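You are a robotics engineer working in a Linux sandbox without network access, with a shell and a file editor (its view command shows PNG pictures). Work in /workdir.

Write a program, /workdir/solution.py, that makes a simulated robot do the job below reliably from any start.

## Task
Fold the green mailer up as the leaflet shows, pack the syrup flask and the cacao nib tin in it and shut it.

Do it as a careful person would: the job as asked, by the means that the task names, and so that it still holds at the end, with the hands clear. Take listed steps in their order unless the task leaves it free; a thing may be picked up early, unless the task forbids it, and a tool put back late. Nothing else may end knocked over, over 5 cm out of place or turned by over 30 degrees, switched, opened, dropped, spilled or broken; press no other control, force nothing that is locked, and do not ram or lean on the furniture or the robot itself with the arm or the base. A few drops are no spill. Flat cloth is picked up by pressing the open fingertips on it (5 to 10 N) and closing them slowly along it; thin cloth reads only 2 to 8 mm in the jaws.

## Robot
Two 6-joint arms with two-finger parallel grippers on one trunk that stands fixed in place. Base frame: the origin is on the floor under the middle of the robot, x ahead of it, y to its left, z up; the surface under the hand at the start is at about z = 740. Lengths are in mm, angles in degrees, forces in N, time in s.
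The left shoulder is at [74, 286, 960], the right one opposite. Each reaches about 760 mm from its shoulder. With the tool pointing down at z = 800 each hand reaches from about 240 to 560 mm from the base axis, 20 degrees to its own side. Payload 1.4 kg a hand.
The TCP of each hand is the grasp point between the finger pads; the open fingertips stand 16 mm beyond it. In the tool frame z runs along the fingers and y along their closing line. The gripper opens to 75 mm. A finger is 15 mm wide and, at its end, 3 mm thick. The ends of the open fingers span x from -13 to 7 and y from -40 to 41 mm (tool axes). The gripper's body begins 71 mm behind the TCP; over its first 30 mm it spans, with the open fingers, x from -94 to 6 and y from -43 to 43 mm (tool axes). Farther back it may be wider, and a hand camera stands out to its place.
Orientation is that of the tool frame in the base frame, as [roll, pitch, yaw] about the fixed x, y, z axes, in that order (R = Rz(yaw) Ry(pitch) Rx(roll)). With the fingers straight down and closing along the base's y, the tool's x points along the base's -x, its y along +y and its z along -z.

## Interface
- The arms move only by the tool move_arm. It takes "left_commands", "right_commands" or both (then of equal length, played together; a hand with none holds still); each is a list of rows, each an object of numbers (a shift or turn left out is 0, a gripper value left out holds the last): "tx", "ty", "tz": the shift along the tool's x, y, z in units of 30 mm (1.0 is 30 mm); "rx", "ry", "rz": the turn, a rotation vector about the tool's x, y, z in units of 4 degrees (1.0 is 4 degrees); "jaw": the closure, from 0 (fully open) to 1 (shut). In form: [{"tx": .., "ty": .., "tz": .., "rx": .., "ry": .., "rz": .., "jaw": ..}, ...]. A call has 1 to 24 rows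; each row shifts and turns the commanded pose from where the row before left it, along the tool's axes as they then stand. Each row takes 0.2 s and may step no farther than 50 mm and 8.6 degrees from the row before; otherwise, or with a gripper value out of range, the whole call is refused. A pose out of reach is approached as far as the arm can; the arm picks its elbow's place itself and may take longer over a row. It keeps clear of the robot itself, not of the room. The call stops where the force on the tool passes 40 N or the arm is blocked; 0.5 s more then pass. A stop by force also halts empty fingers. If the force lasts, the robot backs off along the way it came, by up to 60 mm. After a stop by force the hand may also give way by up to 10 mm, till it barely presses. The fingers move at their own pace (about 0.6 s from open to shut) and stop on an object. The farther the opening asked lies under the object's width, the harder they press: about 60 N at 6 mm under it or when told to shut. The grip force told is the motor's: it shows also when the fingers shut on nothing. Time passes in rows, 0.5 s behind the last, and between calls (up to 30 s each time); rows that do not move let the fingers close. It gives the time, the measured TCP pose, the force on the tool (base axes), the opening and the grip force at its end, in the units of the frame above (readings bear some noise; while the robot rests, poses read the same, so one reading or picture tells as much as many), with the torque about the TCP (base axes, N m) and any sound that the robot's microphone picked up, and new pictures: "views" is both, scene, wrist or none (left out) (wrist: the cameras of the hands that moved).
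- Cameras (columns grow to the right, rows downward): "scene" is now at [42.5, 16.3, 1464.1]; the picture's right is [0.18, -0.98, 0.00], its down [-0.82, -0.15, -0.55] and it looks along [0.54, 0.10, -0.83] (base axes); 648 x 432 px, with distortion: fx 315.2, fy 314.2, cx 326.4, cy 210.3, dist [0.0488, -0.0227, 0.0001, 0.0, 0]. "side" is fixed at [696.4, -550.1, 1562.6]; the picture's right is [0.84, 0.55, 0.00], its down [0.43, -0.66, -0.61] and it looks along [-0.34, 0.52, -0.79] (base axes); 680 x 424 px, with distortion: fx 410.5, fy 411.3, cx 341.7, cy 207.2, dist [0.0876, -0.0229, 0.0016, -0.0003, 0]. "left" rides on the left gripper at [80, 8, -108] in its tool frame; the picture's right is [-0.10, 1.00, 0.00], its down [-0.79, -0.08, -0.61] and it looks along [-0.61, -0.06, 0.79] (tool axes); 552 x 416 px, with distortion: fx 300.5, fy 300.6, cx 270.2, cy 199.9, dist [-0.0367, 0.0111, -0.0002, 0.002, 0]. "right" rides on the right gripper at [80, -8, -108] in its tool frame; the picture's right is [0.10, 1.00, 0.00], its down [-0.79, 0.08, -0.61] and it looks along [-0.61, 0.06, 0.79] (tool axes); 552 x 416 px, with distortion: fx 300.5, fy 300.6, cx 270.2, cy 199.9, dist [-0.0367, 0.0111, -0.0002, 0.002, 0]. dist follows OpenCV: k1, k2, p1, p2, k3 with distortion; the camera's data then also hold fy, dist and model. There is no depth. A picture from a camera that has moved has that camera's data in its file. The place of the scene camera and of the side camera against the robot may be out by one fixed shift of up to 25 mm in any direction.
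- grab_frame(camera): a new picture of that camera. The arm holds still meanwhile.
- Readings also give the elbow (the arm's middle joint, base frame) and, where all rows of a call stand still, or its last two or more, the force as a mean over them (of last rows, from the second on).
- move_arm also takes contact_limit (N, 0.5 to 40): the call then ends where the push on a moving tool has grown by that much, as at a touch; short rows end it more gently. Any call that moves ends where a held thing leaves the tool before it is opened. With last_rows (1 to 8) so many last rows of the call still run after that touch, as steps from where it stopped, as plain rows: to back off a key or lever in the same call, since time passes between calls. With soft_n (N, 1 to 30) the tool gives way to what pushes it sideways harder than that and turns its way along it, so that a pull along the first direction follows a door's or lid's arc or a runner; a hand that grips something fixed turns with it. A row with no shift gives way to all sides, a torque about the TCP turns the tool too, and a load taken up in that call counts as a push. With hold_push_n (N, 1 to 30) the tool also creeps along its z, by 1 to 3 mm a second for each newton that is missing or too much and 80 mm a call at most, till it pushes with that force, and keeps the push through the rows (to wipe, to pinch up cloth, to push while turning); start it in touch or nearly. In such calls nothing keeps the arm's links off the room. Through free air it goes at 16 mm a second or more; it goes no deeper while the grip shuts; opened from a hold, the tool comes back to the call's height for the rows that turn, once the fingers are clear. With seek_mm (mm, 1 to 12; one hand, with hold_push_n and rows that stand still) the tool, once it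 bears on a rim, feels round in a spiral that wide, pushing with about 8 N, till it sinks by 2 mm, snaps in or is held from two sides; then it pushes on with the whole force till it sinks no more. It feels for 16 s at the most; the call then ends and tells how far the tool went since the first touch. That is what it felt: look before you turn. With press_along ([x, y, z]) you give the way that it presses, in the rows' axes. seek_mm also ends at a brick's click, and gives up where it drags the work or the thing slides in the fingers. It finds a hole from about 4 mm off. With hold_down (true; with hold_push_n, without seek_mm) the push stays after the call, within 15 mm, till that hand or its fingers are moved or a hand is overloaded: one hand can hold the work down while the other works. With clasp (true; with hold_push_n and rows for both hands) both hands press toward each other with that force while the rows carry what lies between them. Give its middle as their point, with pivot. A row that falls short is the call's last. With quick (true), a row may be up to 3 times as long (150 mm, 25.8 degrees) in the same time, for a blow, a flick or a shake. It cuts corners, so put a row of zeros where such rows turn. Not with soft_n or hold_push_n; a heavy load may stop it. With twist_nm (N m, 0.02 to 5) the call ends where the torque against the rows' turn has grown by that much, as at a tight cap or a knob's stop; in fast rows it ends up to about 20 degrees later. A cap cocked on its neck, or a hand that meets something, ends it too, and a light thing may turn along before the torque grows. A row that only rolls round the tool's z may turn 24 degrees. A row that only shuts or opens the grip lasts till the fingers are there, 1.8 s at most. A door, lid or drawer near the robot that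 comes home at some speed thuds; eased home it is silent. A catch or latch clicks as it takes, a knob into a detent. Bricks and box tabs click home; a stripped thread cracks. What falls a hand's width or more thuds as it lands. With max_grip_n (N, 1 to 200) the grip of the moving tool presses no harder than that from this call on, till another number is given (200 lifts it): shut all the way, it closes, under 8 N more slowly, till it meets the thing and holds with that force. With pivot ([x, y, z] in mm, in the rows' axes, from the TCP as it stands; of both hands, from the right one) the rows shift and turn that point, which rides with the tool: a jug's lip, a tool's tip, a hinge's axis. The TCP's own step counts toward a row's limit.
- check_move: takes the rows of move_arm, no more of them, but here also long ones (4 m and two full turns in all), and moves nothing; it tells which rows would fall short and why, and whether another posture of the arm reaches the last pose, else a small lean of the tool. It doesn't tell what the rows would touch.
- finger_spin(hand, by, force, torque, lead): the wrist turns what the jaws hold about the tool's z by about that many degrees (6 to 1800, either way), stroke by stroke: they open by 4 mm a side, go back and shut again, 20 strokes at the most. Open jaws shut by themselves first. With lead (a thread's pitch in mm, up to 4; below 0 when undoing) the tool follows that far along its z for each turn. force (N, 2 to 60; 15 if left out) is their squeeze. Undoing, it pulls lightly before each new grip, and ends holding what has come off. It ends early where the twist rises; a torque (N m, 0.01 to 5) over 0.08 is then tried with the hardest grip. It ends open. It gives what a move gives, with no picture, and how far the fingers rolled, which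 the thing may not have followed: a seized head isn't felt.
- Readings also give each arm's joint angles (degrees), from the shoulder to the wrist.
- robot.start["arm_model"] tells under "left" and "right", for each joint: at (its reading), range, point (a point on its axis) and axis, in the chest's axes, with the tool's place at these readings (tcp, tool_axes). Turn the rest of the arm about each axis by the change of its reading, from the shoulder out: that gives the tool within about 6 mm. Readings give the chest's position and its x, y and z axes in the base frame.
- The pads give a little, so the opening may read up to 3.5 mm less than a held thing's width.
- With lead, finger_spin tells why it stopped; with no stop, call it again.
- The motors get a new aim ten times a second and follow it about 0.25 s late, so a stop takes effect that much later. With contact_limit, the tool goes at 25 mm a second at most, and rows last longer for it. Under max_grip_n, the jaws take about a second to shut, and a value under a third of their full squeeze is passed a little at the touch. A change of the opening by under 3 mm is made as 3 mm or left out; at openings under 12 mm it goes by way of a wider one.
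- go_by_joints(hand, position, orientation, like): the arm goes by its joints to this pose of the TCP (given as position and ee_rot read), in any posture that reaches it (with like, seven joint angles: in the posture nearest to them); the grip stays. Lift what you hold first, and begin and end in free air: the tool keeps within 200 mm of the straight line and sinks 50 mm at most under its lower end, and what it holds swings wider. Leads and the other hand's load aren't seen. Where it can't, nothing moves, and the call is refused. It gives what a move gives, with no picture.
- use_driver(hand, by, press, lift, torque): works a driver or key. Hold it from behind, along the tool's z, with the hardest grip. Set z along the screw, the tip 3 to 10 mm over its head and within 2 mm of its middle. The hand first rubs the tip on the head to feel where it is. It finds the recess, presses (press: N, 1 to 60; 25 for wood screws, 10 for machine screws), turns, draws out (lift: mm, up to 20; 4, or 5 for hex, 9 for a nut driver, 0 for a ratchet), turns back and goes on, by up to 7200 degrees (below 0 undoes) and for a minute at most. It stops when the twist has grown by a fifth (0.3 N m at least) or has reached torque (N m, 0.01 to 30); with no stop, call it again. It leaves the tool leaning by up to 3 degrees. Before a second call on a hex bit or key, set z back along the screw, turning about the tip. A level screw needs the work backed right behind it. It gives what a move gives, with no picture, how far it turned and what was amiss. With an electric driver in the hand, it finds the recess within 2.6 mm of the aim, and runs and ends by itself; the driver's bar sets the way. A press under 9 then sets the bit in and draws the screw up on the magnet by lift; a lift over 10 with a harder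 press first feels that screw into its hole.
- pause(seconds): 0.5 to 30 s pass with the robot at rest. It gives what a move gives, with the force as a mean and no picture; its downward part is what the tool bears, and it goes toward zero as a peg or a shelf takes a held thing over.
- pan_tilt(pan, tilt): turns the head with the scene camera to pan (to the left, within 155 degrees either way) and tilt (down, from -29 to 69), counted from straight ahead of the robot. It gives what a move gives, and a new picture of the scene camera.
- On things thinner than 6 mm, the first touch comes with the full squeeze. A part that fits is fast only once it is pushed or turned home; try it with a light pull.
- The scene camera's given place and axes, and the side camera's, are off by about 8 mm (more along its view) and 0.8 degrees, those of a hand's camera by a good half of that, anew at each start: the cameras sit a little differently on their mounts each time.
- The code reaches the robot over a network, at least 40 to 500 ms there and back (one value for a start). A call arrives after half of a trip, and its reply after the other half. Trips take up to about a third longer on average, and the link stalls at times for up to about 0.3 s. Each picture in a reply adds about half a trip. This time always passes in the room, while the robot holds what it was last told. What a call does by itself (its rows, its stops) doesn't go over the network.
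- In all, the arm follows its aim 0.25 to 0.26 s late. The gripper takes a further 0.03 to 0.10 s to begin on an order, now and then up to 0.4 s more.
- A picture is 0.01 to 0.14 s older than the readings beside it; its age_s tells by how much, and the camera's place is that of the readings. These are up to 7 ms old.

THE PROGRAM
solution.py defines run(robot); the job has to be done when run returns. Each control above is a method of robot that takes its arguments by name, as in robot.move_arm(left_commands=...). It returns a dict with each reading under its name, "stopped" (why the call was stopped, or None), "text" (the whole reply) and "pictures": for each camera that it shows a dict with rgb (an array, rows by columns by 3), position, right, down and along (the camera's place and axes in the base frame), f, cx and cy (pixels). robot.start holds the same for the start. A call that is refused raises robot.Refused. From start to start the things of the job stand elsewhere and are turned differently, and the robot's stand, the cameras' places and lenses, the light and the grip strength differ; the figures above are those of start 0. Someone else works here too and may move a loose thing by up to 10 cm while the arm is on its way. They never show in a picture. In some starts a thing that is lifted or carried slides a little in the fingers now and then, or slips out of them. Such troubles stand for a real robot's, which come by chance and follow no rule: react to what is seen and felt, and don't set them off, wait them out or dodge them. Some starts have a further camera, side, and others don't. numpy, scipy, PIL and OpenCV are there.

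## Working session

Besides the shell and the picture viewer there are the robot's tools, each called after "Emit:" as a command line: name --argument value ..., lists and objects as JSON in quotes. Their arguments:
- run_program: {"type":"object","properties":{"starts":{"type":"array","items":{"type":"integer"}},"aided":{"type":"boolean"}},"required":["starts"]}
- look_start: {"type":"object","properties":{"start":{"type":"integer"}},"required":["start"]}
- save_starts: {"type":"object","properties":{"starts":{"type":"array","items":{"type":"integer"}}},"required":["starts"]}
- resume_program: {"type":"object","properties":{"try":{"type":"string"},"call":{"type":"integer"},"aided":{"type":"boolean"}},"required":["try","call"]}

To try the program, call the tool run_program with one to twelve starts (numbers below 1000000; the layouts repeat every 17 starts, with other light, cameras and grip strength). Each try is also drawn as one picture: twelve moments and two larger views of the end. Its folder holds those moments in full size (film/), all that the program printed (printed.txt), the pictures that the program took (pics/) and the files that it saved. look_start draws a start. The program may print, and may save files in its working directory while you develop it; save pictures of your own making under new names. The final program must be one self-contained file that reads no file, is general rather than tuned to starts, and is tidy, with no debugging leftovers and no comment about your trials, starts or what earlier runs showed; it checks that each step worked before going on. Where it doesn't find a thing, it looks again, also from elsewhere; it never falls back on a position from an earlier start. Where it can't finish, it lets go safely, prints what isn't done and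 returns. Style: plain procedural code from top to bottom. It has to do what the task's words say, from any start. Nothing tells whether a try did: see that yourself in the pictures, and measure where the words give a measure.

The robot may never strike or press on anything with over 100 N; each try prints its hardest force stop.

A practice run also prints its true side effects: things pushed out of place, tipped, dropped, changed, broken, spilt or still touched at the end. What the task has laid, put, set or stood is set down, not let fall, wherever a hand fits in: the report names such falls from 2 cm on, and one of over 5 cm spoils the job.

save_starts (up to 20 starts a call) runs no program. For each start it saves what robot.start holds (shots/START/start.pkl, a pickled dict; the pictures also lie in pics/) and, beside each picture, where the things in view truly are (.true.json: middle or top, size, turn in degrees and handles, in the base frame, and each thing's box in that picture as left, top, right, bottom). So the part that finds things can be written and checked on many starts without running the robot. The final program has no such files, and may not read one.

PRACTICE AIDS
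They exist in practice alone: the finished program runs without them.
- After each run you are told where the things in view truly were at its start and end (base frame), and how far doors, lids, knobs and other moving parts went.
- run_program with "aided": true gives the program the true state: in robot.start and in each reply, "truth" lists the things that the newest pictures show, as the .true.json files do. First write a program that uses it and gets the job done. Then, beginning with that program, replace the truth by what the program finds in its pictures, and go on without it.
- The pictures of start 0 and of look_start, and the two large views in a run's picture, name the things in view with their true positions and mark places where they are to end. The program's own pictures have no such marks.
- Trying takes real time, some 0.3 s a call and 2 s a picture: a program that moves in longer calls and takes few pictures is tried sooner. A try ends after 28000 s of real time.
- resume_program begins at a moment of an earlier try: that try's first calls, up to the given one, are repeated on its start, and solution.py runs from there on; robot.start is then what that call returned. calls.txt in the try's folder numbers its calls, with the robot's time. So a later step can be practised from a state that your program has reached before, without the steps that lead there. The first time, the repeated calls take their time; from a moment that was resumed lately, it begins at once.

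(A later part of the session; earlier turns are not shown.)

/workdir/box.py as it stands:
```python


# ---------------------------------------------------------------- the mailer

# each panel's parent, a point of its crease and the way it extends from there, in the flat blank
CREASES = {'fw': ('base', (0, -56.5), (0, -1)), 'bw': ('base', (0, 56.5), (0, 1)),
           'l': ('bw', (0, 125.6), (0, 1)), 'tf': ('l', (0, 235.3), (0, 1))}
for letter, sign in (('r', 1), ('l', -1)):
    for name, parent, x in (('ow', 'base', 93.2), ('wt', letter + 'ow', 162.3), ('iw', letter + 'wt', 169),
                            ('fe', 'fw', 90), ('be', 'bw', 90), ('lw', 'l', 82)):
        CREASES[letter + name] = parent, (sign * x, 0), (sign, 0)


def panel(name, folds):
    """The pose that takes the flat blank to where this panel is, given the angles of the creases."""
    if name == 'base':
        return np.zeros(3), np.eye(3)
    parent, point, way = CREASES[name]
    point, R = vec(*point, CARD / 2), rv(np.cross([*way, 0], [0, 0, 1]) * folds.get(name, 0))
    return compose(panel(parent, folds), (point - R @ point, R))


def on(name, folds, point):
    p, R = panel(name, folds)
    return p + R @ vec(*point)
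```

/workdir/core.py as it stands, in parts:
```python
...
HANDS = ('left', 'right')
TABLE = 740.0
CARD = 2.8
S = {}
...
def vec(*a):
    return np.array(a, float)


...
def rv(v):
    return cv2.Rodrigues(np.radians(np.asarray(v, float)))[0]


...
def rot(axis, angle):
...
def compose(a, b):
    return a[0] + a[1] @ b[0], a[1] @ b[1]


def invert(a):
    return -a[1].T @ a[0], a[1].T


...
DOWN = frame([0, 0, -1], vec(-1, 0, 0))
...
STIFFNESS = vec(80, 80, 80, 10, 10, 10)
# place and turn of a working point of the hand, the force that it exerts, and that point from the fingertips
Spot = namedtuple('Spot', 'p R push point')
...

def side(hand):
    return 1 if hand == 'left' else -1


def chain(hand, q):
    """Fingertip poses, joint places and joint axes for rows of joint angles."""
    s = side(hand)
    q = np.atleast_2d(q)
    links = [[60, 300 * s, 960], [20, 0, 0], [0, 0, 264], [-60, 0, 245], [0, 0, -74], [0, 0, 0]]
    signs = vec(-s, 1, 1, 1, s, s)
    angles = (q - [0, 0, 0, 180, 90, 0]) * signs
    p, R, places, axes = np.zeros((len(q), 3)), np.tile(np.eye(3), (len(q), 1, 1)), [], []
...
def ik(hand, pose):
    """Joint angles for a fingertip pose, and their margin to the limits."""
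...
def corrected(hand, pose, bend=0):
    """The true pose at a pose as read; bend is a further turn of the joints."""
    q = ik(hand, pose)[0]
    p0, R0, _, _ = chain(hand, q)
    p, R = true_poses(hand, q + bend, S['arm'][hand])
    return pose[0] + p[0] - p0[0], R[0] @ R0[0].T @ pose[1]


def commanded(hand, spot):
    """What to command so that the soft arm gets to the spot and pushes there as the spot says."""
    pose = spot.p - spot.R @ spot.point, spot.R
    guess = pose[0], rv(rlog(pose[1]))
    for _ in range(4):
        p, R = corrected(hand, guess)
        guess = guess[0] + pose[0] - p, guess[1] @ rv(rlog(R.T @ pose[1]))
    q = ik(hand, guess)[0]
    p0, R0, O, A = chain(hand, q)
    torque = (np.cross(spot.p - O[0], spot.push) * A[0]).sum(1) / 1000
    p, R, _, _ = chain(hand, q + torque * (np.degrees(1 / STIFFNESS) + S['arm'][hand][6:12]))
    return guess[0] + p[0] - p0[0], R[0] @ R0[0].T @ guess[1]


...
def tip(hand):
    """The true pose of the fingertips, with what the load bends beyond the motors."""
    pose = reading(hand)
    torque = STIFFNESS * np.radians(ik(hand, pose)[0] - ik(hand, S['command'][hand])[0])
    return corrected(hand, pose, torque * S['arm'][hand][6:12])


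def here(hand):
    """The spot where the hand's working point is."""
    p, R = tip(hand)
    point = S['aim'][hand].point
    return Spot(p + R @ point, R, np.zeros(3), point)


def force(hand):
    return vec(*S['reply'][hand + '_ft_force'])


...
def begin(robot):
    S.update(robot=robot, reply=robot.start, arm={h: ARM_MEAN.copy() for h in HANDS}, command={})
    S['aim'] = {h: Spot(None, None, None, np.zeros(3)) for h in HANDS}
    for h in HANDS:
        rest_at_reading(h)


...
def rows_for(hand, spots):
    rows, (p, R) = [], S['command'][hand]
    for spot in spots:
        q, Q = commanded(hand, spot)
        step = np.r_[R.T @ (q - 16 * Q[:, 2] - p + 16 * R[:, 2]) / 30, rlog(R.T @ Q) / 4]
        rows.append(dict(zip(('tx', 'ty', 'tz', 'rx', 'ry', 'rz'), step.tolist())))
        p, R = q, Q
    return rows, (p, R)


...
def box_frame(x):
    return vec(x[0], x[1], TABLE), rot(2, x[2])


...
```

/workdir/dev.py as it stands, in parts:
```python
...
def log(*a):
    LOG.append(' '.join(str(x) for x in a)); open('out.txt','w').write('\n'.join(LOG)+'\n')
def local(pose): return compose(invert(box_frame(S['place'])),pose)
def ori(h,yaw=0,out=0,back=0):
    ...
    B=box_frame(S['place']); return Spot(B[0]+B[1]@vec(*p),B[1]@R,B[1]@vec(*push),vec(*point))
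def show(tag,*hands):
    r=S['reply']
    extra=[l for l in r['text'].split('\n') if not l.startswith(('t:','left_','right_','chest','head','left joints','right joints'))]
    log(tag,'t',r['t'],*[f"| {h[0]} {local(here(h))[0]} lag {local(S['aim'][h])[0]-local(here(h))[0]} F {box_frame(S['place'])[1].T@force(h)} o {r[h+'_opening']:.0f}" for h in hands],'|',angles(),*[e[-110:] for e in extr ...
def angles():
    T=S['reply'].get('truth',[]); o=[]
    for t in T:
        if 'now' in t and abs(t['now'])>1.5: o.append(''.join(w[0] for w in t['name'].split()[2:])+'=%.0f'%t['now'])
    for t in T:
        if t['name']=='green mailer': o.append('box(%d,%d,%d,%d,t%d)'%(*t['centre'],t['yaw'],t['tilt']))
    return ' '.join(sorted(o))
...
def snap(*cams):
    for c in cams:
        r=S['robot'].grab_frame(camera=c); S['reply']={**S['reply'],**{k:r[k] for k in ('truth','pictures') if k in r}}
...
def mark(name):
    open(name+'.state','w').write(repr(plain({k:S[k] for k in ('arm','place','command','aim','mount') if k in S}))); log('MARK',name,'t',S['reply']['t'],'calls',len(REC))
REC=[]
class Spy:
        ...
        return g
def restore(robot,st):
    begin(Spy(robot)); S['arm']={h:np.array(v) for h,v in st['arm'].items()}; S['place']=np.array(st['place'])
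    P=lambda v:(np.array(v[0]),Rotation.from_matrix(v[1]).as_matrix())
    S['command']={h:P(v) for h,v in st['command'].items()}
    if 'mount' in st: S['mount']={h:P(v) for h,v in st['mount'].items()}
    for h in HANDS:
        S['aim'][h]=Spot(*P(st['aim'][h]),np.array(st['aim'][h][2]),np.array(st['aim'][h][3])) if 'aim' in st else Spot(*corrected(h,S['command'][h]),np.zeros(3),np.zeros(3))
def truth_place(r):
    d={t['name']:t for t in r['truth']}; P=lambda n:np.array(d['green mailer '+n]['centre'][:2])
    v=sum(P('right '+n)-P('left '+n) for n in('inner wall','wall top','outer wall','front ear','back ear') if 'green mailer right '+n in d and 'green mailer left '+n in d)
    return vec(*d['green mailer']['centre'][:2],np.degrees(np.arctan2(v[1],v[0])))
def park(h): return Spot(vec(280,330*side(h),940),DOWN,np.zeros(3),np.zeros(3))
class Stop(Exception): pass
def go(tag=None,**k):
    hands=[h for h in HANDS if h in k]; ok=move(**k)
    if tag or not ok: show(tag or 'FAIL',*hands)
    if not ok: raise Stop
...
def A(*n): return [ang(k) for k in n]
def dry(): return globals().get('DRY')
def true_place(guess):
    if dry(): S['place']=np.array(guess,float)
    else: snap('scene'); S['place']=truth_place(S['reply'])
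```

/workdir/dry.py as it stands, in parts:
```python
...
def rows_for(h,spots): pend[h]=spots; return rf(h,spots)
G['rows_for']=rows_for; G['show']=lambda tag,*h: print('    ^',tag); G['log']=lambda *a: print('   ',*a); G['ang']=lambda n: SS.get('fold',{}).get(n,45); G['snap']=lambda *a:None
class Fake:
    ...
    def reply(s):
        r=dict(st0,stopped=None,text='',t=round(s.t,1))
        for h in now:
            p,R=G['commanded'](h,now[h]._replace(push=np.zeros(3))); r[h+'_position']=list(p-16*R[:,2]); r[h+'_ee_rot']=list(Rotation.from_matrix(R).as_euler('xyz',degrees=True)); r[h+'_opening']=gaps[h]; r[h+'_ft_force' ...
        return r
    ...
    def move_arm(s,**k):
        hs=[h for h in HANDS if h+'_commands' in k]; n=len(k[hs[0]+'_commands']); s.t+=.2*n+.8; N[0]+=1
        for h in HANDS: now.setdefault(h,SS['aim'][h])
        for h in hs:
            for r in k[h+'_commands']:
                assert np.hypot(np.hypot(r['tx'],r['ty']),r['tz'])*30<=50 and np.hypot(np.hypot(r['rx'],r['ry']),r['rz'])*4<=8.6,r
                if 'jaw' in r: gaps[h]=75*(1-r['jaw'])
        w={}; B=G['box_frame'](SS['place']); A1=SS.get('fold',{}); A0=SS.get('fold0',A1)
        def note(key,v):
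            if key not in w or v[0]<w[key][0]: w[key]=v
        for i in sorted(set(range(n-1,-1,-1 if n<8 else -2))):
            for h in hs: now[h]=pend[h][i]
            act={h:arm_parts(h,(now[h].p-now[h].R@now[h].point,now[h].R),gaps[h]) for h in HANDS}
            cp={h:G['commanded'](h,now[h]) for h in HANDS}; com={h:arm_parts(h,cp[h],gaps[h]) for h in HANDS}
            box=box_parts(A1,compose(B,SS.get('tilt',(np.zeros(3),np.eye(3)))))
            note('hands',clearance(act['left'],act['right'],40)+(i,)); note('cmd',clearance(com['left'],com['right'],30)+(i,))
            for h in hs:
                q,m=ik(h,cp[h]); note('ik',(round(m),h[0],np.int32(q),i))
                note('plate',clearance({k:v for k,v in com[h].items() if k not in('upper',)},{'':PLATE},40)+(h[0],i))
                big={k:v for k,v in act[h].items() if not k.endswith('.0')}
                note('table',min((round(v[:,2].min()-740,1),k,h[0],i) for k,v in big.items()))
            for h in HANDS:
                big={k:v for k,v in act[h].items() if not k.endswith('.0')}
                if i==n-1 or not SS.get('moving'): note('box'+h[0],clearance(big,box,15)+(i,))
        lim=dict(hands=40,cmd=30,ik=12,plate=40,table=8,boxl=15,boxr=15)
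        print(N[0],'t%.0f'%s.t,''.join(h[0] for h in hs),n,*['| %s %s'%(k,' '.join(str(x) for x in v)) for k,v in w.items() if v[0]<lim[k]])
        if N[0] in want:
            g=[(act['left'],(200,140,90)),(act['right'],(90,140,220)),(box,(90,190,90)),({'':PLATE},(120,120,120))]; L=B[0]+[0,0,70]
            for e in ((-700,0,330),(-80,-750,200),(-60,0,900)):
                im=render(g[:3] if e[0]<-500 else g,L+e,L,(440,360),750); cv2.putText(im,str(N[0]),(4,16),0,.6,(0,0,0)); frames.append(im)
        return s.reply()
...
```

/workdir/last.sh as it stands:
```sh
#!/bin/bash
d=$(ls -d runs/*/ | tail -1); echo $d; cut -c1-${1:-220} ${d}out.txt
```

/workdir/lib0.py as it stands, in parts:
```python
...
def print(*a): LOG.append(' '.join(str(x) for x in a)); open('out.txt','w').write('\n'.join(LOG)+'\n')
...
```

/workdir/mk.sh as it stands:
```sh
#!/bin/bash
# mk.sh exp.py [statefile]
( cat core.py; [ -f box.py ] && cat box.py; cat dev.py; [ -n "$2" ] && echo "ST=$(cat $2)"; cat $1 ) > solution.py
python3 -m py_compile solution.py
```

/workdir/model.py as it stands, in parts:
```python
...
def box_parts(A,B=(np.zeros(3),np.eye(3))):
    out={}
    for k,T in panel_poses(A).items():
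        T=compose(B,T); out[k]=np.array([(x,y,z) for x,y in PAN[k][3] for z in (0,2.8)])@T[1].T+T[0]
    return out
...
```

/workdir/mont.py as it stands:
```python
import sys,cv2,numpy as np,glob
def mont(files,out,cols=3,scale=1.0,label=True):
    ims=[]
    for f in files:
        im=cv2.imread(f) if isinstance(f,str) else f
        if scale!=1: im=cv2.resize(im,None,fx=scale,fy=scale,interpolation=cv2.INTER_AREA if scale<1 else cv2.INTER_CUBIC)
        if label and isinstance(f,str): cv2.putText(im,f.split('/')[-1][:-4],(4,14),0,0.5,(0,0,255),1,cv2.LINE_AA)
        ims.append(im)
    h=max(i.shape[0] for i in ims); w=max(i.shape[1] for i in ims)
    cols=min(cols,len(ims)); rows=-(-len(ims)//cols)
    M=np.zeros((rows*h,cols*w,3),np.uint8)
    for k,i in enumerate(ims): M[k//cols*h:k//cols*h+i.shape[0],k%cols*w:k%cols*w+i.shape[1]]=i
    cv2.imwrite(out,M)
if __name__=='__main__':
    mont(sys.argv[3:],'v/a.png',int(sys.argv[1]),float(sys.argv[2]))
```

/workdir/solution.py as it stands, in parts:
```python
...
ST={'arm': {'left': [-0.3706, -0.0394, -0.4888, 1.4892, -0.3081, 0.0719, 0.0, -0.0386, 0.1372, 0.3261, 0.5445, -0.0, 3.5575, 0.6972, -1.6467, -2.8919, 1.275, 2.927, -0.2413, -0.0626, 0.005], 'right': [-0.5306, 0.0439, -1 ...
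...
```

```bash
cd /workdir && python3 - <<'E'
s=open('core.py').read()
s=s.replace("# place and turn of a working point of the hand, the force that it exerts, and that point from the fingertips",
"# place and turn of a working point of the hand, the force and moment (N, N mm) that it exerts there,\n# and that point from the fingertips")
s=s.replace("torque = (np.cross(spot.p - O[0], spot.push) * A[0]).sum(1) / 1000","torque = ((np.cross(spot.p - O[0], spot.push[:3]) + spot.push[3:]) * A[0]).sum(1) / 1000")
s=s.replace("return Spot(p + R @ point, R, np.zeros(3), point)","return Spot(p + R @ point, R, np.zeros(6), point)")
s=s.replace('''def side(hand):
    return 1 if hand == 'left' else -1
''','''def side(hand):
    return 1 if hand == 'left' else -1


def other(hand):
    return 'right' if hand == 'left' else 'left'


def spot(pose, push=(0, 0, 0), point=(0, 0, 0), twist=(0, 0, 0)):
    return Spot(vec(*pose[0]), pose[1], vec(*push, *twist), vec(*point))
''')
s=s.replace("def commanded(hand, spot):","def commanded(hand, goal):").replace("gets to the spot and pushes there as the spot says","gets to a spot and pushes there as the spot says")
s=s.replace("pose = spot.p - spot.R @ spot.point, spot.R","pose = goal.p - goal.R @ goal.point, goal.R").replace("np.cross(spot.p - O[0], spot.push[:3]) + spot.push[3:]","np.cross(goal.p - O[0], goal.push[:3]) + goal.push[3:]")
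s=s.replace("    for spot in spots:\n        q, Q = commanded(hand, spot)","    for goal in spots:\n        q, Q = commanded(hand, goal)")
open('core.py','w').write(s)

s=open('box.py').read()
s+='''

def ori(hand, yaw=0, out=0, back=0):
    """Fingers down in the mailer's axes: yaw 0 has the camera to the front, 90 to the hand's own side;
    the hand leans out to that side and back toward the robot."""
    s = side(hand)
    return rv([back, -s * out, 0]) @ rot(2, 90 - s * yaw) @ DOWN


def at(p, R, push=(0, 0, 0), point=(0, 0, 0), twist=(0, 0, 0)):
    """A spot given in the mailer's axes."""
    axes = S['box'][1]
    return spot(compose(S['box'], (vec(*p), R)), axes @ vec(*push), point, axes @ vec(*twist))


def local(pose):
    return compose(invert(S['box']), pose)
'''
open('box.py','w').write(s)

s=open('dev.py').read()
a=s.index('def local'); b=s.index('def show')
s=s[:a]+s[b:]
s=s.replace("box_frame(S['place'])[1].T@force(h)","S['box'][1].T@force(h)")
s=s.replace("for k in ('arm','place','command','aim','mount') if k in S","for k in S if k not in ('robot','reply')")
a=s.index('def restore'); b=s.index('def truth_place')
s=s[:a]+'''def unplain(v):
    if isinstance(v,dict): return {k:unplain(x) for k,x in v.items()}
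    if not isinstance(v,list) or not v: return v
    try: a=np.array(v,float)
    except ValueError: return tuple(unplain(x) for x in v)
    return Rotation.from_matrix(a).as_matrix() if a.shape==(3,3) and abs(np.linalg.det(a)-1)<.01 else a
def restore(robot,st):
    begin(Spy(robot)); S.update(unplain(st))
    if 'box' not in S: S['box']=box_frame(S['place'])
    S.setdefault('folds',{})
    for h in HANDS:
        a=S['aim'][h]; S['aim'][h]=Spot(a[0],a[1],np.r_[a[2],0,0,0][:6],a[3]) if 'aim' in st else spot(corrected(h,S['command'][h]))
'''+s[b:]
s=s.replace("def park(h): return Spot(vec(280,330*side(h),940),DOWN,np.zeros(3),np.zeros(3))","def park(h): return spot((vec(280,330*side(h),940),DOWN))")
s=s.replace("""    if dry(): S['place']=np.array(guess,float)
    else: snap('scene'); S['place']=truth_place(S['reply'])""","""    if dry(): S['place']=np.array(guess,float)
    else: snap('scene'); S['place']=truth_place(S['reply'])
    S['box']=box_frame(S['place'])""")
open('dev.py','w').write(s)

s=open('dry.py').read()
s=s.replace("push=np.zeros(3)","push=np.zeros(6)").replace("list(-now[h].push)","list(-now[h].push[:3])")
s=s.replace("B=G['box_frame'](SS['place']); A1=SS.get('fold',{}); A0=SS.get('fold0',A1)","B=SS['box']; A1=SS.get('folds',{})")
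s=s.replace("box=box_parts(A1,compose(B,SS.get('tilt',(np.zeros(3),np.eye(3)))))","box=box_parts(A1,B)")
s=s.replace("SS.get('fold',{}).get(n,45)","SS.get('folds',{}).get(n,0)")
s=s.replace("if i==n-1 or not SS.get('moving'):","if i==n-1 or still:")
s=s.replace("        def note(key,v):","        state=repr((B,A1)); still=state==last[0]; last[0]=state\n        def note(key,v):").replace("N=[0]","N=[0]; last=[None]")
s=s.replace("L=B[0]+[0,0,70]","L=B[0]+[0,0,70]; zoom=float(os.environ.get('Z',750))").replace("(440,360),750)","(440,360),zoom)")
open('dry.py','w').write(s)
E
cat > e7.py <<'E'
def pad(h,lean,roll=0,yaw=0):
    s=side(h); return rot(2,s*yaw)@rot(1,-s*lean)@rot(0,roll)@ori(h)
def tilted(edge,y,yaw,angle):
    R=rot(2,yaw)@rot(0,-angle); return vec(*edge)-R@vec(0,y,0),R
def main(robot):
    restore(robot,ST); snap('scene'); a='right'; b=other(a); s=-side(a); w='r' if s>0 else 'l'; n=(w+'ow',w+'wt',w+'iw')
    gap=40
    def P(R,x,z,N=0,T=0,up=0): return at((s*x,-5,z),R,(-s*N,0,T),(5,-np.sign(R[2,1])*gap/2,-up))
    Rb=ori(b,90,25); H=lambda z,F=0: at((0,0,z),Rb,(0,0,-F))
    R1=pad(a,12,5,10); R2=pad(a,30,5,10); R3=pad(a,55,5,10)
    go(gap={a:gap,b:66},**{a:P(R1,245,60),b:H(60)})
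    go('down',step=20,**{a:[P(R1,243,14),P(R1,243,0,0,-2.5)],b:[H(8),H(5,14)]}); z0=local(here(a))[0][2]; mark('held')
    go('lift',step=4,**{a:[P(R1,236,z0,2,-2.5),P(R1,236,z0,3.5,-2.5),P(R1,236,z0,3,0),P(R1,235,z0+14,3,1)]}); log('    ',A(*n))
    go('off',step=12,**{a:[P(R1,235,z0+14),P(R1,250,z0+16),P(R2,246,z0+10),P(R2,244,z0+1,0,-2.5)]}); log('    ',A(*n))
    go('scoop',step=5,**{a:[P(R2,236,z0+1,3.5,-2.5),P(R3,235,z0+2,3.5,-2),P(R3,215,z0+2,2.5,-1)]}); log('    ',A(*n))
    mark('under')
    G=(vec(s*206,10,CARD/2),rot(2,-s*30)@ori(a,0,90))
    def held(box,psi): return compose(compose(box,panel(n[2],dict.fromkeys(n,psi/3))),G)
    S['folds']=dict.fromkeys(n,9); g=held(S['box'],27)
    low=(0,-np.sign(g[1][2,1])*gap/2,0)
    go('raise',step=10,**{a:spot(g,point=low)}); log('    ',A(*n))
    go('pinch',step=7,gap=0,rest=2,**{a:spot(g)}); log('    ',A(*n))
    G=compose(invert(compose(S['box'],panel(n[2],S['folds']))),tip(a)); log('G',G[0])
    B0=S['box']; yaw0=S['place'][2]; e0=B0[0]+B0[1]@[0,297.3,0]; e1=vec(545,-s*40,TABLE); yaw1=-90-s*20
    B1=tilted(e1,297.3,yaw1,48); RB=rot(0,90)@ori(b,90,10)
    K=lambda d:spot(compose(B1,(vec(-s*35,-56.5+d,CARD/2),RB)))
    go('leave',gap=75,**{b:[H(8),H(150),K(-100)]}); mark('pinched')
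    path=[spot(held(tilted(e0+(e1-e0)*f,297.3,yaw0+(yaw1-yaw0)*f,rho),psi)) for rho,f,psi in ((8,0,22),(16,0,18),(24,.2,15),(32,.5,15),(40,.8,15),(48,1,15))]
    S['box']=B1; S['folds']=dict.fromkeys(n,5)
    go('roll',step=25,**{a:path}); snap('scene','side',b); log('    want',B1[0],angles()); mark('rolled')
    go('reach',step=20,**{b:K(12)}); go('shut',gap=0,rest=4,**{b:K(12)})
    g=S['aim'][a]; go('open',gap=40,rest=2,**{a:g})
    S['folds']={}
    go('away',**{a:[g._replace(p=g.p-70*g.R[:,2]),park(a)._replace(p=vec(300,-s*400,1000))]}); snap('scene','side',b); mark('handed')
    GB=(vec(-s*35,-56.5+12,CARD/2),RB)
    def hang(x,h,beta,F=0,M=0,yaw=-90,y=0):
        S['box']=tilted((x,y,TABLE+h),56.5,yaw,beta); S['folds']=dict(bw=beta-np.degrees(np.arcsin(h/241)))
        p,R=compose(S['box'],GB); c=vec(x,y,TABLE+h)+S['box'][1]@[-s*35,0,0]
        return spot((c,R),(0,0,-F),R.T@(c-p),M*S['box'][1][:,0])
    go('lower',step=25,**{b:[hang(370,150,55,1,-200,-90-s*12,s*8),hang(345,90,65,2,-400,-90-s*4),hang(332,30,80,3,-400)]}); log('    ',A('bw','l','tf','fw'))
    go('press',step=15,**{b:[hang(330,0,90,9,-400)]}); log('    ',A('bw','l','tf','fw'))
    go('over',step=15,**{b:[hang(330,0,108,9,-400)]}); log('    ',A('bw','l','tf','fw')); snap('side')
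    go('back',step=15,**{b:[hang(330,0,88,5),hang(330,0,88,0)]}); log('    ',A('bw','l','tf','fw'))
    go('open',gap=50,rest=3,**{b:S['aim'][b]}); snap('scene','side',b); log('    ',angles()); mark('tipped')
E
./mk.sh e7.py runs/008_start1/cal.state && Z=520 python3 dry.py 7,10,17 | grep -v '^     ' | cut -c1-200
```

```text
1 t3 lr 13
2 t6 lr 7
    ^ down
    MARK held t 5.6 calls 2
3 t8 r 8
    ^ lift
4 t11 r 9
    ^ off
5 t14 r 11 | boxr 6.6 f-1.1 riw 10
    ^ scoop
    MARK under t 13.6 calls 5
6 t15 r 4 | boxr -1.4 f-1.1 riw 3
    ^ raise
7 t17 r 4 | boxr -2.3 f-1.2 riw 0
    ^ pinch
    G [206.   10.    1.4]
8 t20 l 14 | boxr -1.4 f+1.1 riw 1
    ^ leave
    MARK pinched t 20.4 calls 8
9 t24 r 13 | boxr -1.4 f+1.2 riw 12
    ^ roll
    MARK rolled t 23.8 calls 9
10 t26 l 6 | boxl 1.6 body fw 5 | boxr -1.4 f+1.2 riw 0
    ^ reach
11 t28 l 5 | boxl -1.4 f-1.1 fw 0 | boxr -1.4 f+1.2 riw 0
    ^ shut
12 t29 r 3 | boxl -1.4 f-1.1 fw 0
    ^ open
13 t33 r 16 | ik 4 r [-24   4  94  84  71  -4] 11 | boxl -1.4 f-1.1 fw 15
    ^ away
    MARK handed t 33.0 calls 13
14 t36 l 11 | boxl -1.4 f-1.4 fw 10
    ^ lower
15 t37 l 3 | boxl -1.4 f+1.1 fw 2
    ^ press
16 t39 l 4 | boxl -1.4 f+1.1 fw 3
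    ^ over
17 t41 l 6 | boxl -1.4 f-1.1 fw 5
    ^ back
18 t43 l 4 | boxl 1.6 body fw 0
    ^ open
    MARK tipped t 42.6 calls 18
```

View /workdir/v/a.png

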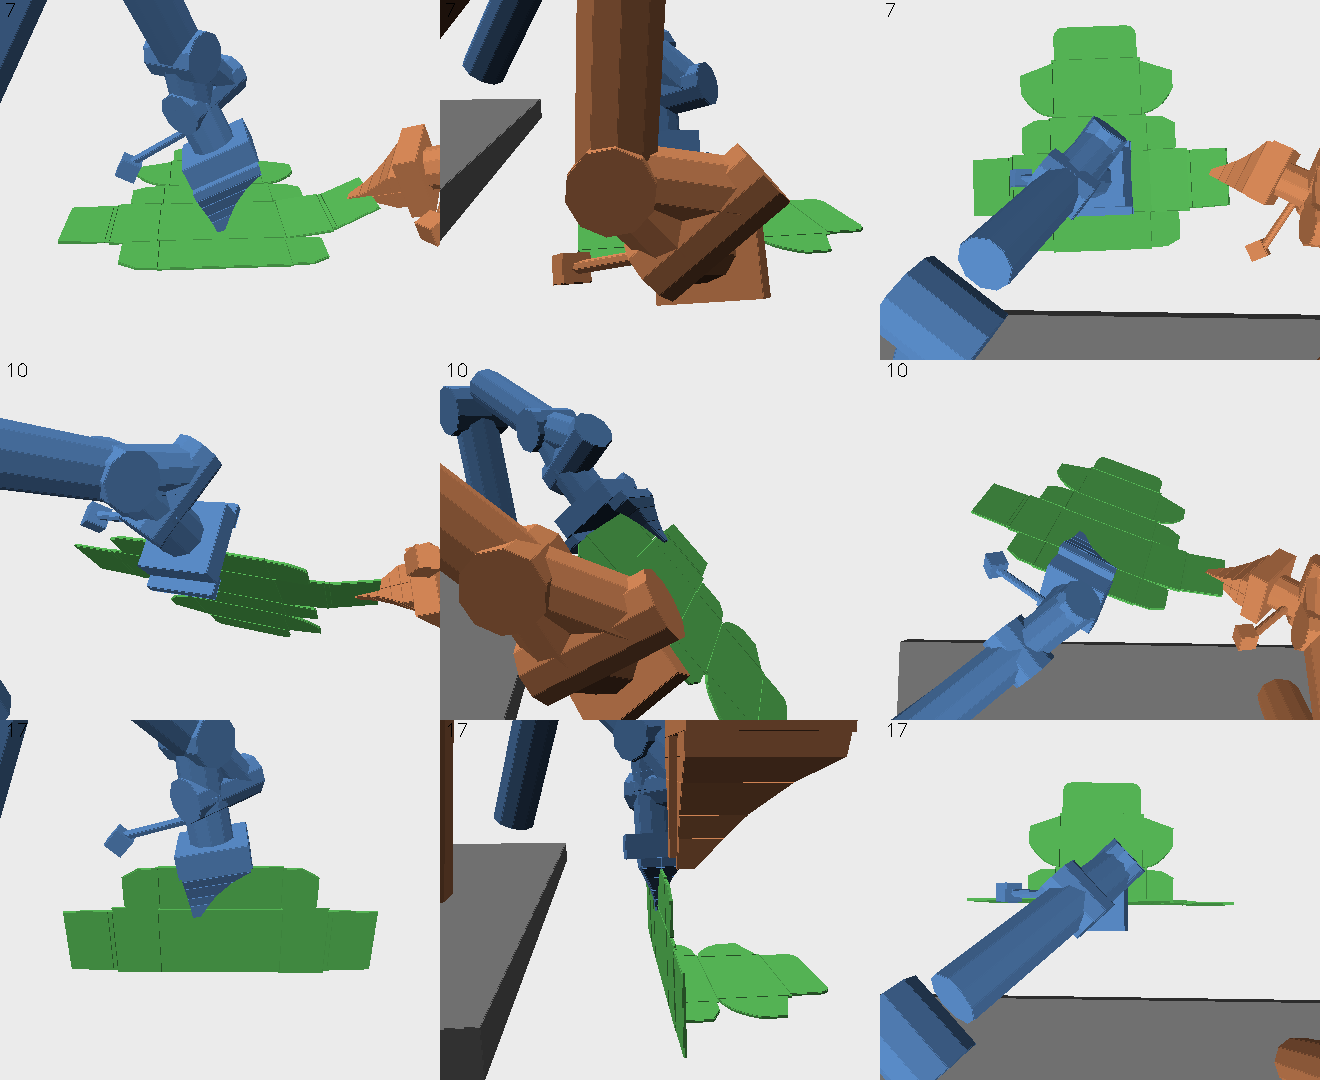

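```bash
cd /workdir && sed -i "s/park(a)._replace(p=vec(300,-s\*400,1000))/park(a)._replace(p=vec(280,-s*380,940))/" e7.py && ./mk.sh e7.py runs/008_start1/cal.state && python3 dry.py | grep '^13'
```

```text
13 t33 r 16 | boxl -1.4 f-1.1 fw 15
```

Emit:
resume_program --try "runs/008_start1" --call 16 --aided true

```text
start 1: the program ran to its end; ended at 93 s after 29 calls; force stops 0; side effects: none; picture: runs/026_start1/film.png
truly, at the start (base frame, mm): green mailer middle [377.0, 31.0, 741.0], turned -87.0 degrees; syrup flask middle [363.0, 335.0, 751.0], turned 62.0 degrees; green mailer inside top [381.0, 31.0, 743.0], turned -87.0 degrees; cacao nib tin middle [369.0, -333.0, 750.0], turned 85.0 degrees; green mailer left outer wall middle [370.0, 159.0, 741.0], turned to -0.0 degrees (shut 90.0, open 0.0); green mailer left wall top middle [368.0, 197.0, 741.0], turned to 0.0 degrees (shut 90.0, open 0.0); green mailer right front ear middle [294.0, -89.0, 741.0], turned to -0.0 degrees (shut 90.0, open 0.0); green mailer left inner wall middle [366.0, 234.0, 741.0], turned to 0.0 degrees (shut 90.0, open 0.0); green mailer right outer wall middle [384.0, -97.0, 741.0], turned to -0.0 degrees (shut 90.0, open 0.0); green mailer right wall top middle [386.0, -134.0, 741.0], turned to 0.0 degrees (shut 90.0, open 0.0); green mailer left front ear middle [281.0, 141.0, 741.0], turned to -0.0 degrees (shut 90.0, open 0.0); green mailer right inner wall middle [388.0, -172.0, 741.0], turned to 0.0 degrees (shut 90.0, open 0.0); green mailer left back ear middle [460.0, 151.0, 741.0], turned to 0.0 degrees (shut 90.0, open 0.0); green mailer front wall middle [287.0, 26.0, 741.0], turned to 0.0 degrees (shut 90.0, open 0.0); green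 mailer right back ear middle [473.0, -79.0, 741.0], turned to 0.0 degrees (shut 90.0, open 0.0); green mailer back wall middle [468.0, 36.0, 741.0], turned to -0.0 degrees (shut 90.0, open 0.0)
truly, at the end (base frame, mm): green mailer middle [382.0, -7.0, 742.0], turned -117.0 degrees; syrup flask middle [363.0, 335.0, 751.0], turned 62.0 degrees; green mailer inside top [386.0, -9.0, 743.0], turned -117.0 degrees; cacao nib tin middle [369.0, -333.0, 750.0], turned 85.0 degrees; green mailer front wall middle [302.0, 35.0, 742.0], turned to 0.0 degrees (shut 90.0, open 0.0); green mailer left front ear middle [356.0, 137.0, 742.0], turned to 1.3 degrees (shut 90.0, open 0.0); green mailer right front ear middle [250.0, -68.0, 742.0], turned to 0.5 degrees (shut 90.0, open 0.0); green mailer left outer wall middle [441.0, 107.0, 742.0], turned to -0.0 degrees (shut 90.0, open 0.0); green mailer right outer wall middle [323.0, -120.0, 743.0], turned to 3.1 degrees (shut 90.0, open 0.0); green mailer back wall middle [463.0, -49.0, 742.0], turned to -0.2 degrees (shut 90.0, open 0.0); green mailer left wall top middle [459.0, 140.0, 742.0], turned to 0.5 degrees (shut 90.0, open 0.0); green mailer left back ear middle [515.0, 54.0, 742.0], turned to 1.0 degrees (shut 90.0, open 0.0); green mailer right wall top middle [306.0, -154.0, 745.0], turned to -0.8 degrees (shut 90.0, open 0.0); green mailer left inner wall middle [476.0, 174.0, 742.0], turned to 0.6 degrees (shut 90.0, open 0.0); green mailer right back ear middle [409.0, -150.0, 742.0], turned to 0.5 degrees (shut 90.0, open 0.0); green mailer right inner wall middle [289.0, -187.0, 747.0], turned to -0.4 degrees (shut 90.0, open 0.0)
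truly, parts that move: green mailer left outer wall turns from 90 (shut) to 0 (open) degrees: -0 at the start, -0.2 to 1.2 on the way, -0 at the end; green mailer left wall top turns from 90 (shut) to 0 (open) degrees: 0 at the start, 0 to 1.2 on the way, 0.5 at the end; green mailer right front ear turns from 90 (shut) to 0 (open) degrees: -0 at the start, -0 to 0.5 on the way, 0.5 at the end; green mailer left inner wall turns from 90 (shut) to 0 (open) degrees: 0 at the start, 0 to 1.3 on the way, 0.6 at the end; green mailer right outer wall turns from 90 (shut) to 0 (open) degrees: -0 at the start, -0 to 11.4 on the way, 3.1 at the end; green mailer right wall top turns from 90 (shut) to 0 (open) degrees: 0 at the start, -0.8 to 7.9 on the way, -0.8 at the end; green mailer left front ear turns from 90 (shut) to 0 (open) degrees: -0 at the start, -0 to 1.3 on the way, 1.3 at the end; green mailer right inner wall turns from 90 (shut) to 0 (open) degrees: 0 at the start, -0.4 to 8.4 on the way, -0.4 at the end
```

```bash
cd /workdir && ./last.sh 260
```

```text
runs/026_start1/
down t 49.7 | l [-1.2  1.2  5.8] lag [ 1.2 -1.2 -0.8] F [-0.4 -0.2 13.8] o 66 | r [244.7  -7.2   0.9] lag [-1.7  2.2 -0.9] F [2.1 0.9 6.5] o 40 | box(377,31,741,-87,t0)
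MARK held t 49.7 calls 3
lift t 52.1 | r [236.4  -9.2  12.5] lag [-1.4  4.2  2.4] F [ 3.4  1.2 -0.7] o 40 | box(377,31,741,-87,t0) row=3 rwt=2
     [2.7, 1.6, 1.4]
off t 54.8 | r [246.8  -7.6   1.5] lag [-2.8  2.6  0.4] F [ 0.6 -1.   5.3] o 40 | box(377,31,741,-87,t0)
     [0.2, 1.1, 1.2]
scoop t 57.8 | r [216.   -6.    2.7] lag [-1.   1.   0.2] F [2.2 0.2 0.6] o 40 | box(377,31,741,-87,t0) riw=2 row=5 rwt=2
     [4.6, 2.4, 2.1]
MARK under t 57.8 calls 6
raise t 59.4 | r [203.6  11.3  28.5] lag [-2.8 -1.3  2.6] F [ 1.3  0.7 -1.5] o 40 | box(377,31,741,-87,t0) riw=5 row=11 rwt=6
     [11.4, 6.1, 5.4]
pinch t 61.0 | r [201.2  10.7  31.4] lag [-0.4 -0.7 -0.3] F [-1.  -0.1  0.1] o 2 | box(377,31,741,-87,t0) riw=8 row=11 rwt=8
     [11.1, 7.8, 8.4]
G [206.5  10.7   1.5]
leave t 64.7 | l [-69.9 -99.8 339.1] lag [-1.1 -0.8 -0.9] F [-1.1  1.5 -1.3] o 75 | box(377,31,742,-87,t0) riw=8 row=11 rwt=8
MARK pinched t 64.7 calls 9
roll t 68.2 | r [203.3  11.8  15.2] lag [ 1.5 -1.   3.2] F [-0.7  1.9  0.1] o 2 | box(340,31,940,-103,t47) bw=4 row=6
    want [358.1  28.  960.9] box(340,31,940,-103,t47) bw=4 row=6
MARK rolled t 68.2 calls 13
reach t 71.5 | l [-40.8 -50.8   3.3] lag [ 5.8  6.3 -1.9] F [-1.6 -3.8  0.5] o 75 | box(380,2,898,-111,t45) bw=10 row=6
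shut t 73.7 | l [-43.3 -49.3   1.5] lag [ 8.3  4.8 -0.1] F [-1.1 -2.5 -0.3] o 0 | box(401,-4,916,-119,t43) bw=6 riw=5 row=9 rwt=5
open t 75.3 | r [205.8  15.9  17.3] lag [-1.  -5.2  1.1] F [1.3 0.8 0.7] o 40 | box(392,1,839,-115,t26) riw=2 row=9 rwt=3
away t 79.4 | r [409.7  59.8  33.8] lag [0.4 0.1 1.4] F [ 0.9 -0.  -1.2] o 40 | box(382,-7,742,-117,t0) row=3
MARK handed t 79.4 calls 20
lower t 83.8 | l [-43.8  63.6 -26.9] lag [ 8.8 -7.1 26.9] F [-2.   0.4 -1.5] o 0 | box(382,-7,742,-117,t0) row=3
     [-0.2, None, None, 0.0]
press t 85.2 | l [-53.5  75.5 -33.2] lag [ 18.5 -19.   33.2] F [-1.6 -0.5 -2.3] o 0 | box(382,-7,742,-117,t0) row=3
     [-0.2, None, None, 0.0]
over t 86.8 | l [-40.3  78.8   8.9] lag [  5.3 -22.3  -8.9] F [-3.1  2.6 -2.9] o 0 | box(382,-7,742,-117,t0) row=3
     [-0.2, 0.1, None, 0.0]
back t 89.2 | l [-39.3  60.6  -3.3] lag [ 4.3 -4.1  3.3] F [ 0.6 -0.1  0.4] o 0 | box(382,-7,742,-117,t0) row=3
     [-0.2, None, None, 0.0]
open t 91.2 | l [-37.2  59.6  -2.4] lag [ 2.2 -3.1  2.4] F [ 1.   0.1 -0. ] o 50 | box(382,-7,742,-117,t0) row=3
     box(382,-7,742,-117,t0) row=3
MARK tipped t 91.2 calls 29
```

```bash
cd /workdir && ls runs/026_start1/pics runs/026_start1/film; python3 mont.py 3 0.9 runs/026_start1/pics/027_scene.png runs/026_start1/pics/028_side.png runs/026_start1/pics/029_left.png runs/026_start1/film/05* runs/026_start1/film/06* runs/026_start1/film/07*
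```

```text
runs/026_start1/film:
00_40s.png
01_44s.png
02_50s.png
03_61s.png
04_68s.png
05_68s.png
06_74s.png
07_79s.png
08_80s.png
09_91s.png
10_92s.png
11_93s.png

runs/026_start1/pics:
025_scene.json
025_scene.png
039_scene.json
039_scene.png
040_side.json
040_side.png
041_left.json
041_left.png
048_scene.json
048_scene.png
049_side.json
049_side.png
050_left.json
050_left.png
055_side.json
055_side.png
059_scene.json
059_scene.png
060_side.json
060_side.png
061_left.json
061_left.png[ WARN:0@0.009] global loadsave.cpp:275 findDecoder imread_('runs/026_start1/pics/027_scene.png'): can't open/read file: check file path/integrity
Traceback (most recent call last):
  File "/workdir/mont.py", line 15, in <module>
    mont(sys.argv[3:],'v/a.png',int(sys.argv[1]),float(sys.argv[2]))
    ~~~~^^^^^^^^^^^^^^^^^^^^^^^^^^^^^^^^^^^^^^^^^^^^^^^^^^^^^^^^^^^^
  File "/workdir/mont.py", line 6, in mont
    if scale!=1: im=cv2.resize(im,None,fx=scale,fy=scale,interpolation=cv2.INTER_AREA if scale<1 else cv2.INTER_CUBIC)
                    ~~~~~~~~~~^^^^^^^^^^^^^^^^^^^^^^^^^^^^^^^^^^^^^^^^^^^^^^^^^^^^^^^^^^^^^^^^^^^^^^^^^^^^^^^^^^^^^^^^
cv2.error: OpenCV(4.12.0) /io/opencv/modules/imgproc/src/resize.cpp:4208: error: (-215:Assertion failed) !ssize.empty() in function 'resize'
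```

View /workdir/v/a.png

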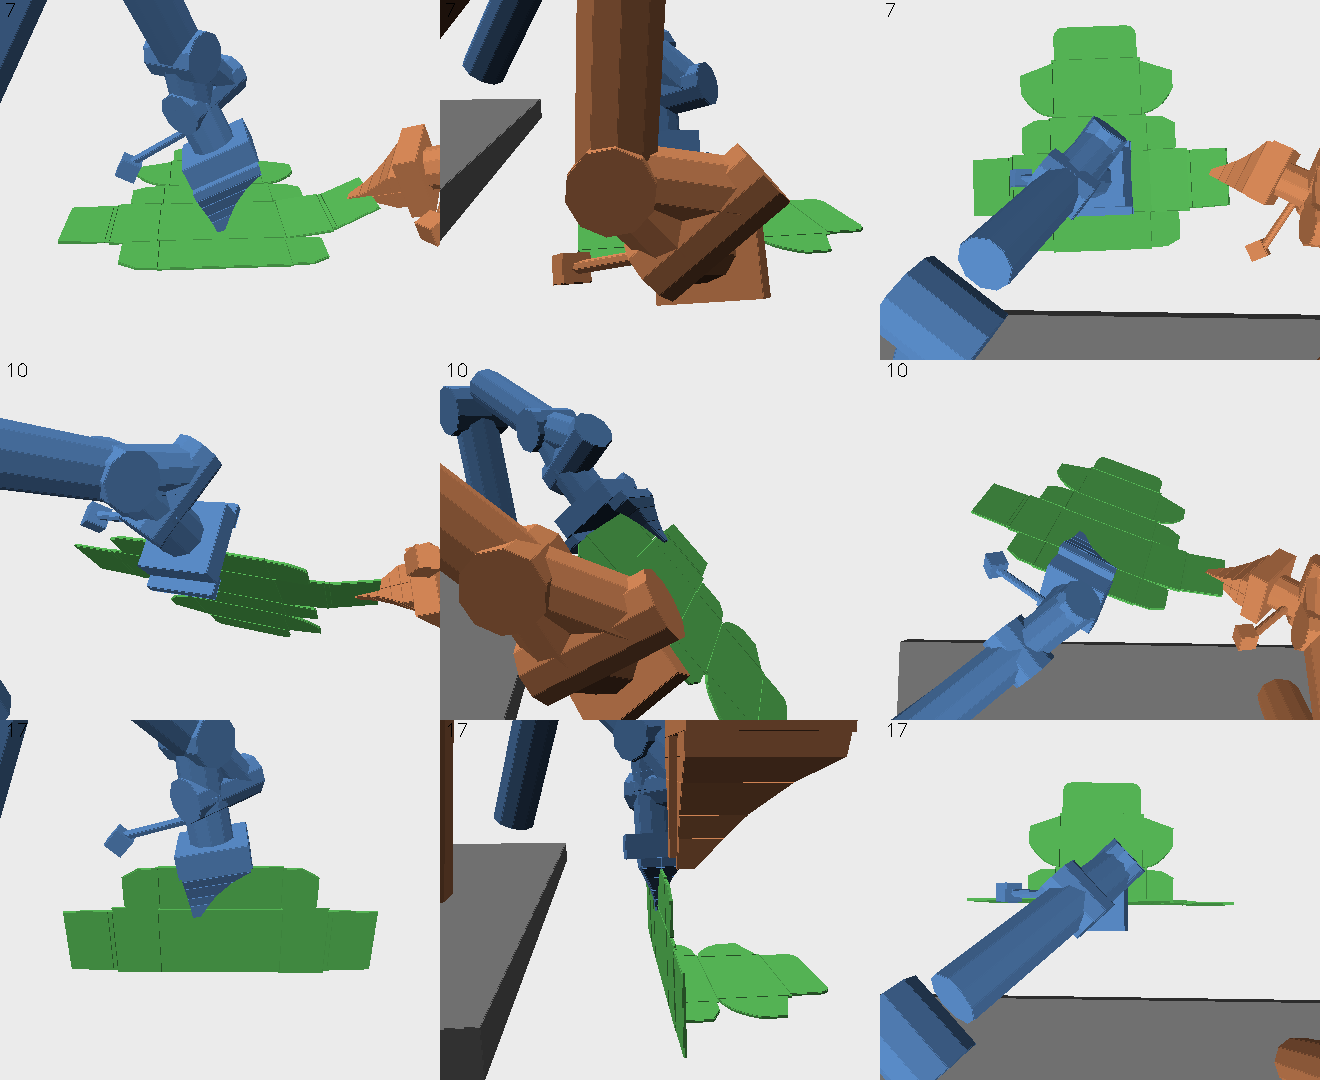

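```bash
cd /workdir && python3 mont.py 2 0.9 runs/026_start1/pics/040_side.png runs/026_start1/pics/041_left.png runs/026_start1/pics/039_scene.png runs/026_start1/film/06*
```

```text
(no output)
```

View /workdir/v/a.png

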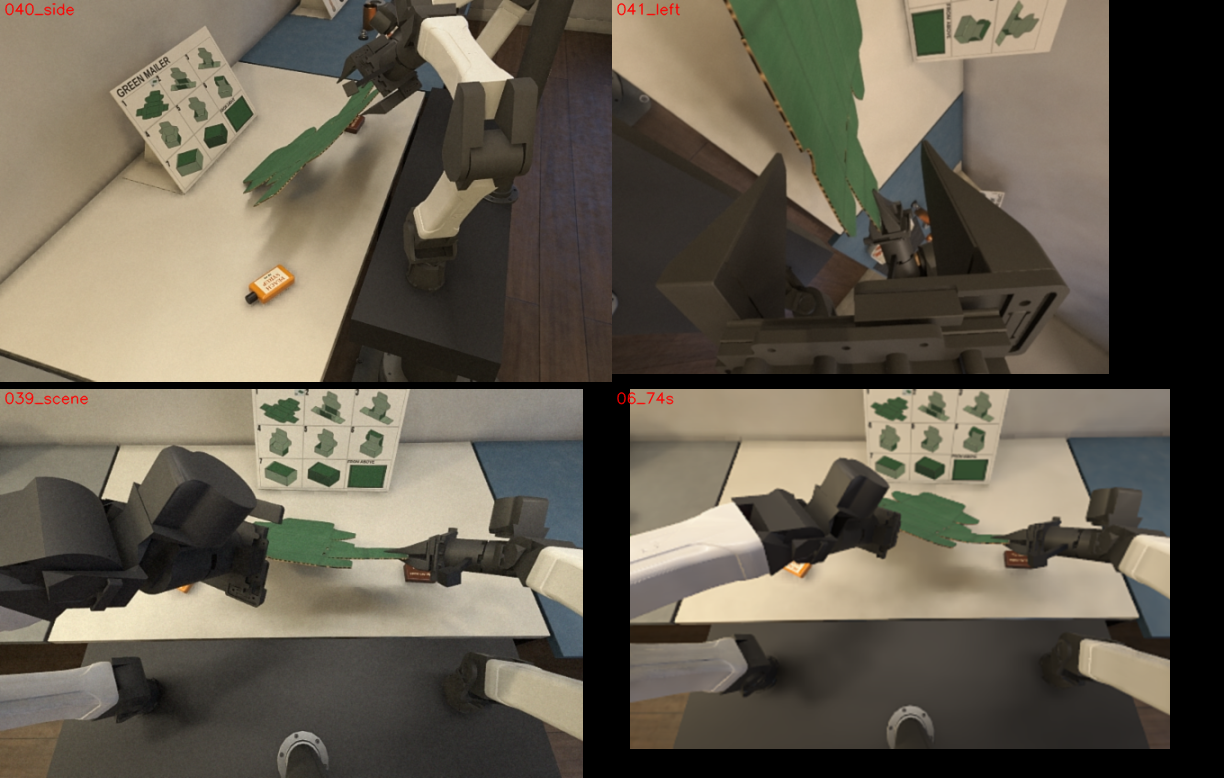

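```bash
cd /workdir
sed -n 22,27p runs/026_start1/calls.txt; cat > t.py <<'E'
exec(open('core.py').read()); exec(open('box.py').read())
import itertools
def tilted(xt,yt,yaw,rho):
    R=rot(2,yaw)@rot(0,-rho); return vec(xt,yt,740)-R@vec(0,297.3,0),R
res=[]
for xt,yt,dy,rho,mu,mb_ in itertools.product((530,545),(-100,-70,-40,0,40),(0,-10,-20,-30),(42,48),(30,40),(10,20)):
    B=tilted(xt,yt,-90+dy,rho); F=dict(row=5)
    a=compose(compose(B,panel('riw',F)),(vec(205,10,1.4),rot(2,-mu)@ori('right',0,90)))
    qa,ma=ik('right',a); mb=[]
    for d in (12,-90):
        b=compose(B,(vec(-35,-56.5+d,1.4),rot(0,90)@ori('left',90,mb_))); qb,m=ik('left',b); mb.append(m)
    res.append((min(ma,*mb),xt,yt,dy,rho,mu,mb_,np.int32(qa),np.int32(qb),np.int32(a[0]),np.int32(b[0])))
for key,vals in ((5,(30,40)),(3,(0,-10,-20,-30)),(4,(42,48)),(6,(10,20))):
  for v in vals:
    r=max((r for r in res if r[key]==v),key=lambda r:r[0]); print(round(r[0]),*r[1:])
E
python3 t.py
```

```text
22 57.8 s move_arm
23 59.4 s move_arm
24 61.0 s move_arm
25 64.7 s move_arm
26 68.2 s move_arm
27 68.4 s grab_frame
26 545 0 -10 48 30 10 [-11 -10 149   9  29  78] [ 69 -19 108  57 118 -42] [ 328 -169  960] [ 259   85 1070]
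34 545 40 0 48 40 20 [ -7  -3 137  17  36  72] [ 72 -20 110  54 119 -35] [ 361 -164  960] [ 249   74 1070]
34 545 40 0 48 40 20 [ -7  -3 137  17  36  72] [ 72 -20 110  54 119 -35] [ 361 -164  960] [ 249   74 1070]
31 545 -70 -10 48 40 10 [-26 -10 141  32  32  57] [ 74  -4  96  56 121 -37] [ 328 -239  960] [ 259   15 1070]
23 545 -100 -20 48 30 10 [-29 -16 151  27  26  61] [ 67 -12 105  49 111 -53] [ 302 -229  960] [ 278   34 1070]
8 545 -100 -30 48 40 10 [ -4 -60 166  21  58 106] [ 52 -22 112  47  94 -73] [ 283 -185  960] [ 306   78 1070]
29 545 0 0 42 40 20 [-17  -2 142  19  30  56] [ 85 -14 116  46 132 -25] [ 338 -204  940] [ 216   34 1038]
34 545 40 0 48 40 20 [ -7  -3 137  17  36  72] [ 72 -20 110  54 119 -35] [ 361 -164  960] [ 249   74 1070]
31 545 -70 -10 48 40 10 [-26 -10 141  32  32  57] [ 74  -4  96  56 121 -37] [ 328 -239  960] [ 259   15 1070]
34 545 40 0 48 40 20 [ -7  -3 137  17  36  72] [ 72 -20 110  54 119 -35] [ 361 -164  960] [ 249   74 1070]
```

```bash
cd /workdir && python3 - <<'E'
s=open('e7.py').read()
a=s.index("    gap=40"); b=s.index("    B0=S['box']")
s=s[:a]+"""    G=compose(invert(compose(S['box'],panel(n[2],S['folds']))),tip(a))
    def held(box,f): return compose(compose(box,panel(n[2],dict(zip(n,(9-4*f,9-9*f,9-9*f))))),G)
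"""+s[b:]
s=s.replace("e1=vec(545,-s*40,TABLE); yaw1=-90-s*20","e1=vec(545,0,TABLE); yaw1=-90-s*10")
s=s.replace("go('leave',gap=75,**{b:[H(8),H(150),K(-100)]}); mark('pinched')","go(**{b:K(-100)})")
s=s.replace("((8,0,22),(16,0,18),(24,.2,15),(32,.5,15),(40,.8,15),(48,1,15))","((8,0,.3),(16,0,.6),(24,.2,.9),(32,.5,1),(40,.8,1),(48,1,1))")
s=s.replace("S['folds']=dict.fromkeys(n,5)","S['folds']={n[0]:5}")
s=s.replace("go('shut',gap=0,rest=4,**{b:K(12)})","go('shut',gap=0,rest=4,**{b:K(12)})\n    if S['reply'][b+'_opening']<1 and not dry(): return")
s=s.replace("-90-s*12,s*8","-90-s*6,s*8").replace("-90-s*4)","-90-s*2)")
open('e8.py','w').write(s)
E
./mk.sh e8.py runs/026_start1/pinched.state && python3 dry.py | grep -v '^    ' | cut -c1-200
```

```text
1 t1 l 2 | boxr -1.4 f+1.2 riw 1
2 t7 r 23 | ik -78 r [ -2  56  13 138  64  15] 22
3 t9 l 6 | boxl -1.4 f+1.1 fw 2
4 t10 l 5 | boxl -1.4 f-1.1 fw 0
5 t12 r 3 | ik -78 r [ -2  56  13 138  64  15] 0 | boxl -1.4 f-1.1 fw 0
6 t15 r 14 | ik -98 r [ -4  55  13 140  65  13] 1 | boxl -1.4 f-1.1 fw 13
7 t18 l 11 | boxl -1.4 f-1.4 fw 10
8 t20 l 3 | boxl -1.4 f+1.1 fw 2
9 t21 l 4 | boxl -1.4 f+1.1 fw 3
10 t23 l 6 | boxl -1.4 f-1.1 fw 5
11 t25 l 4 | boxl 1.6 body fw 0
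```

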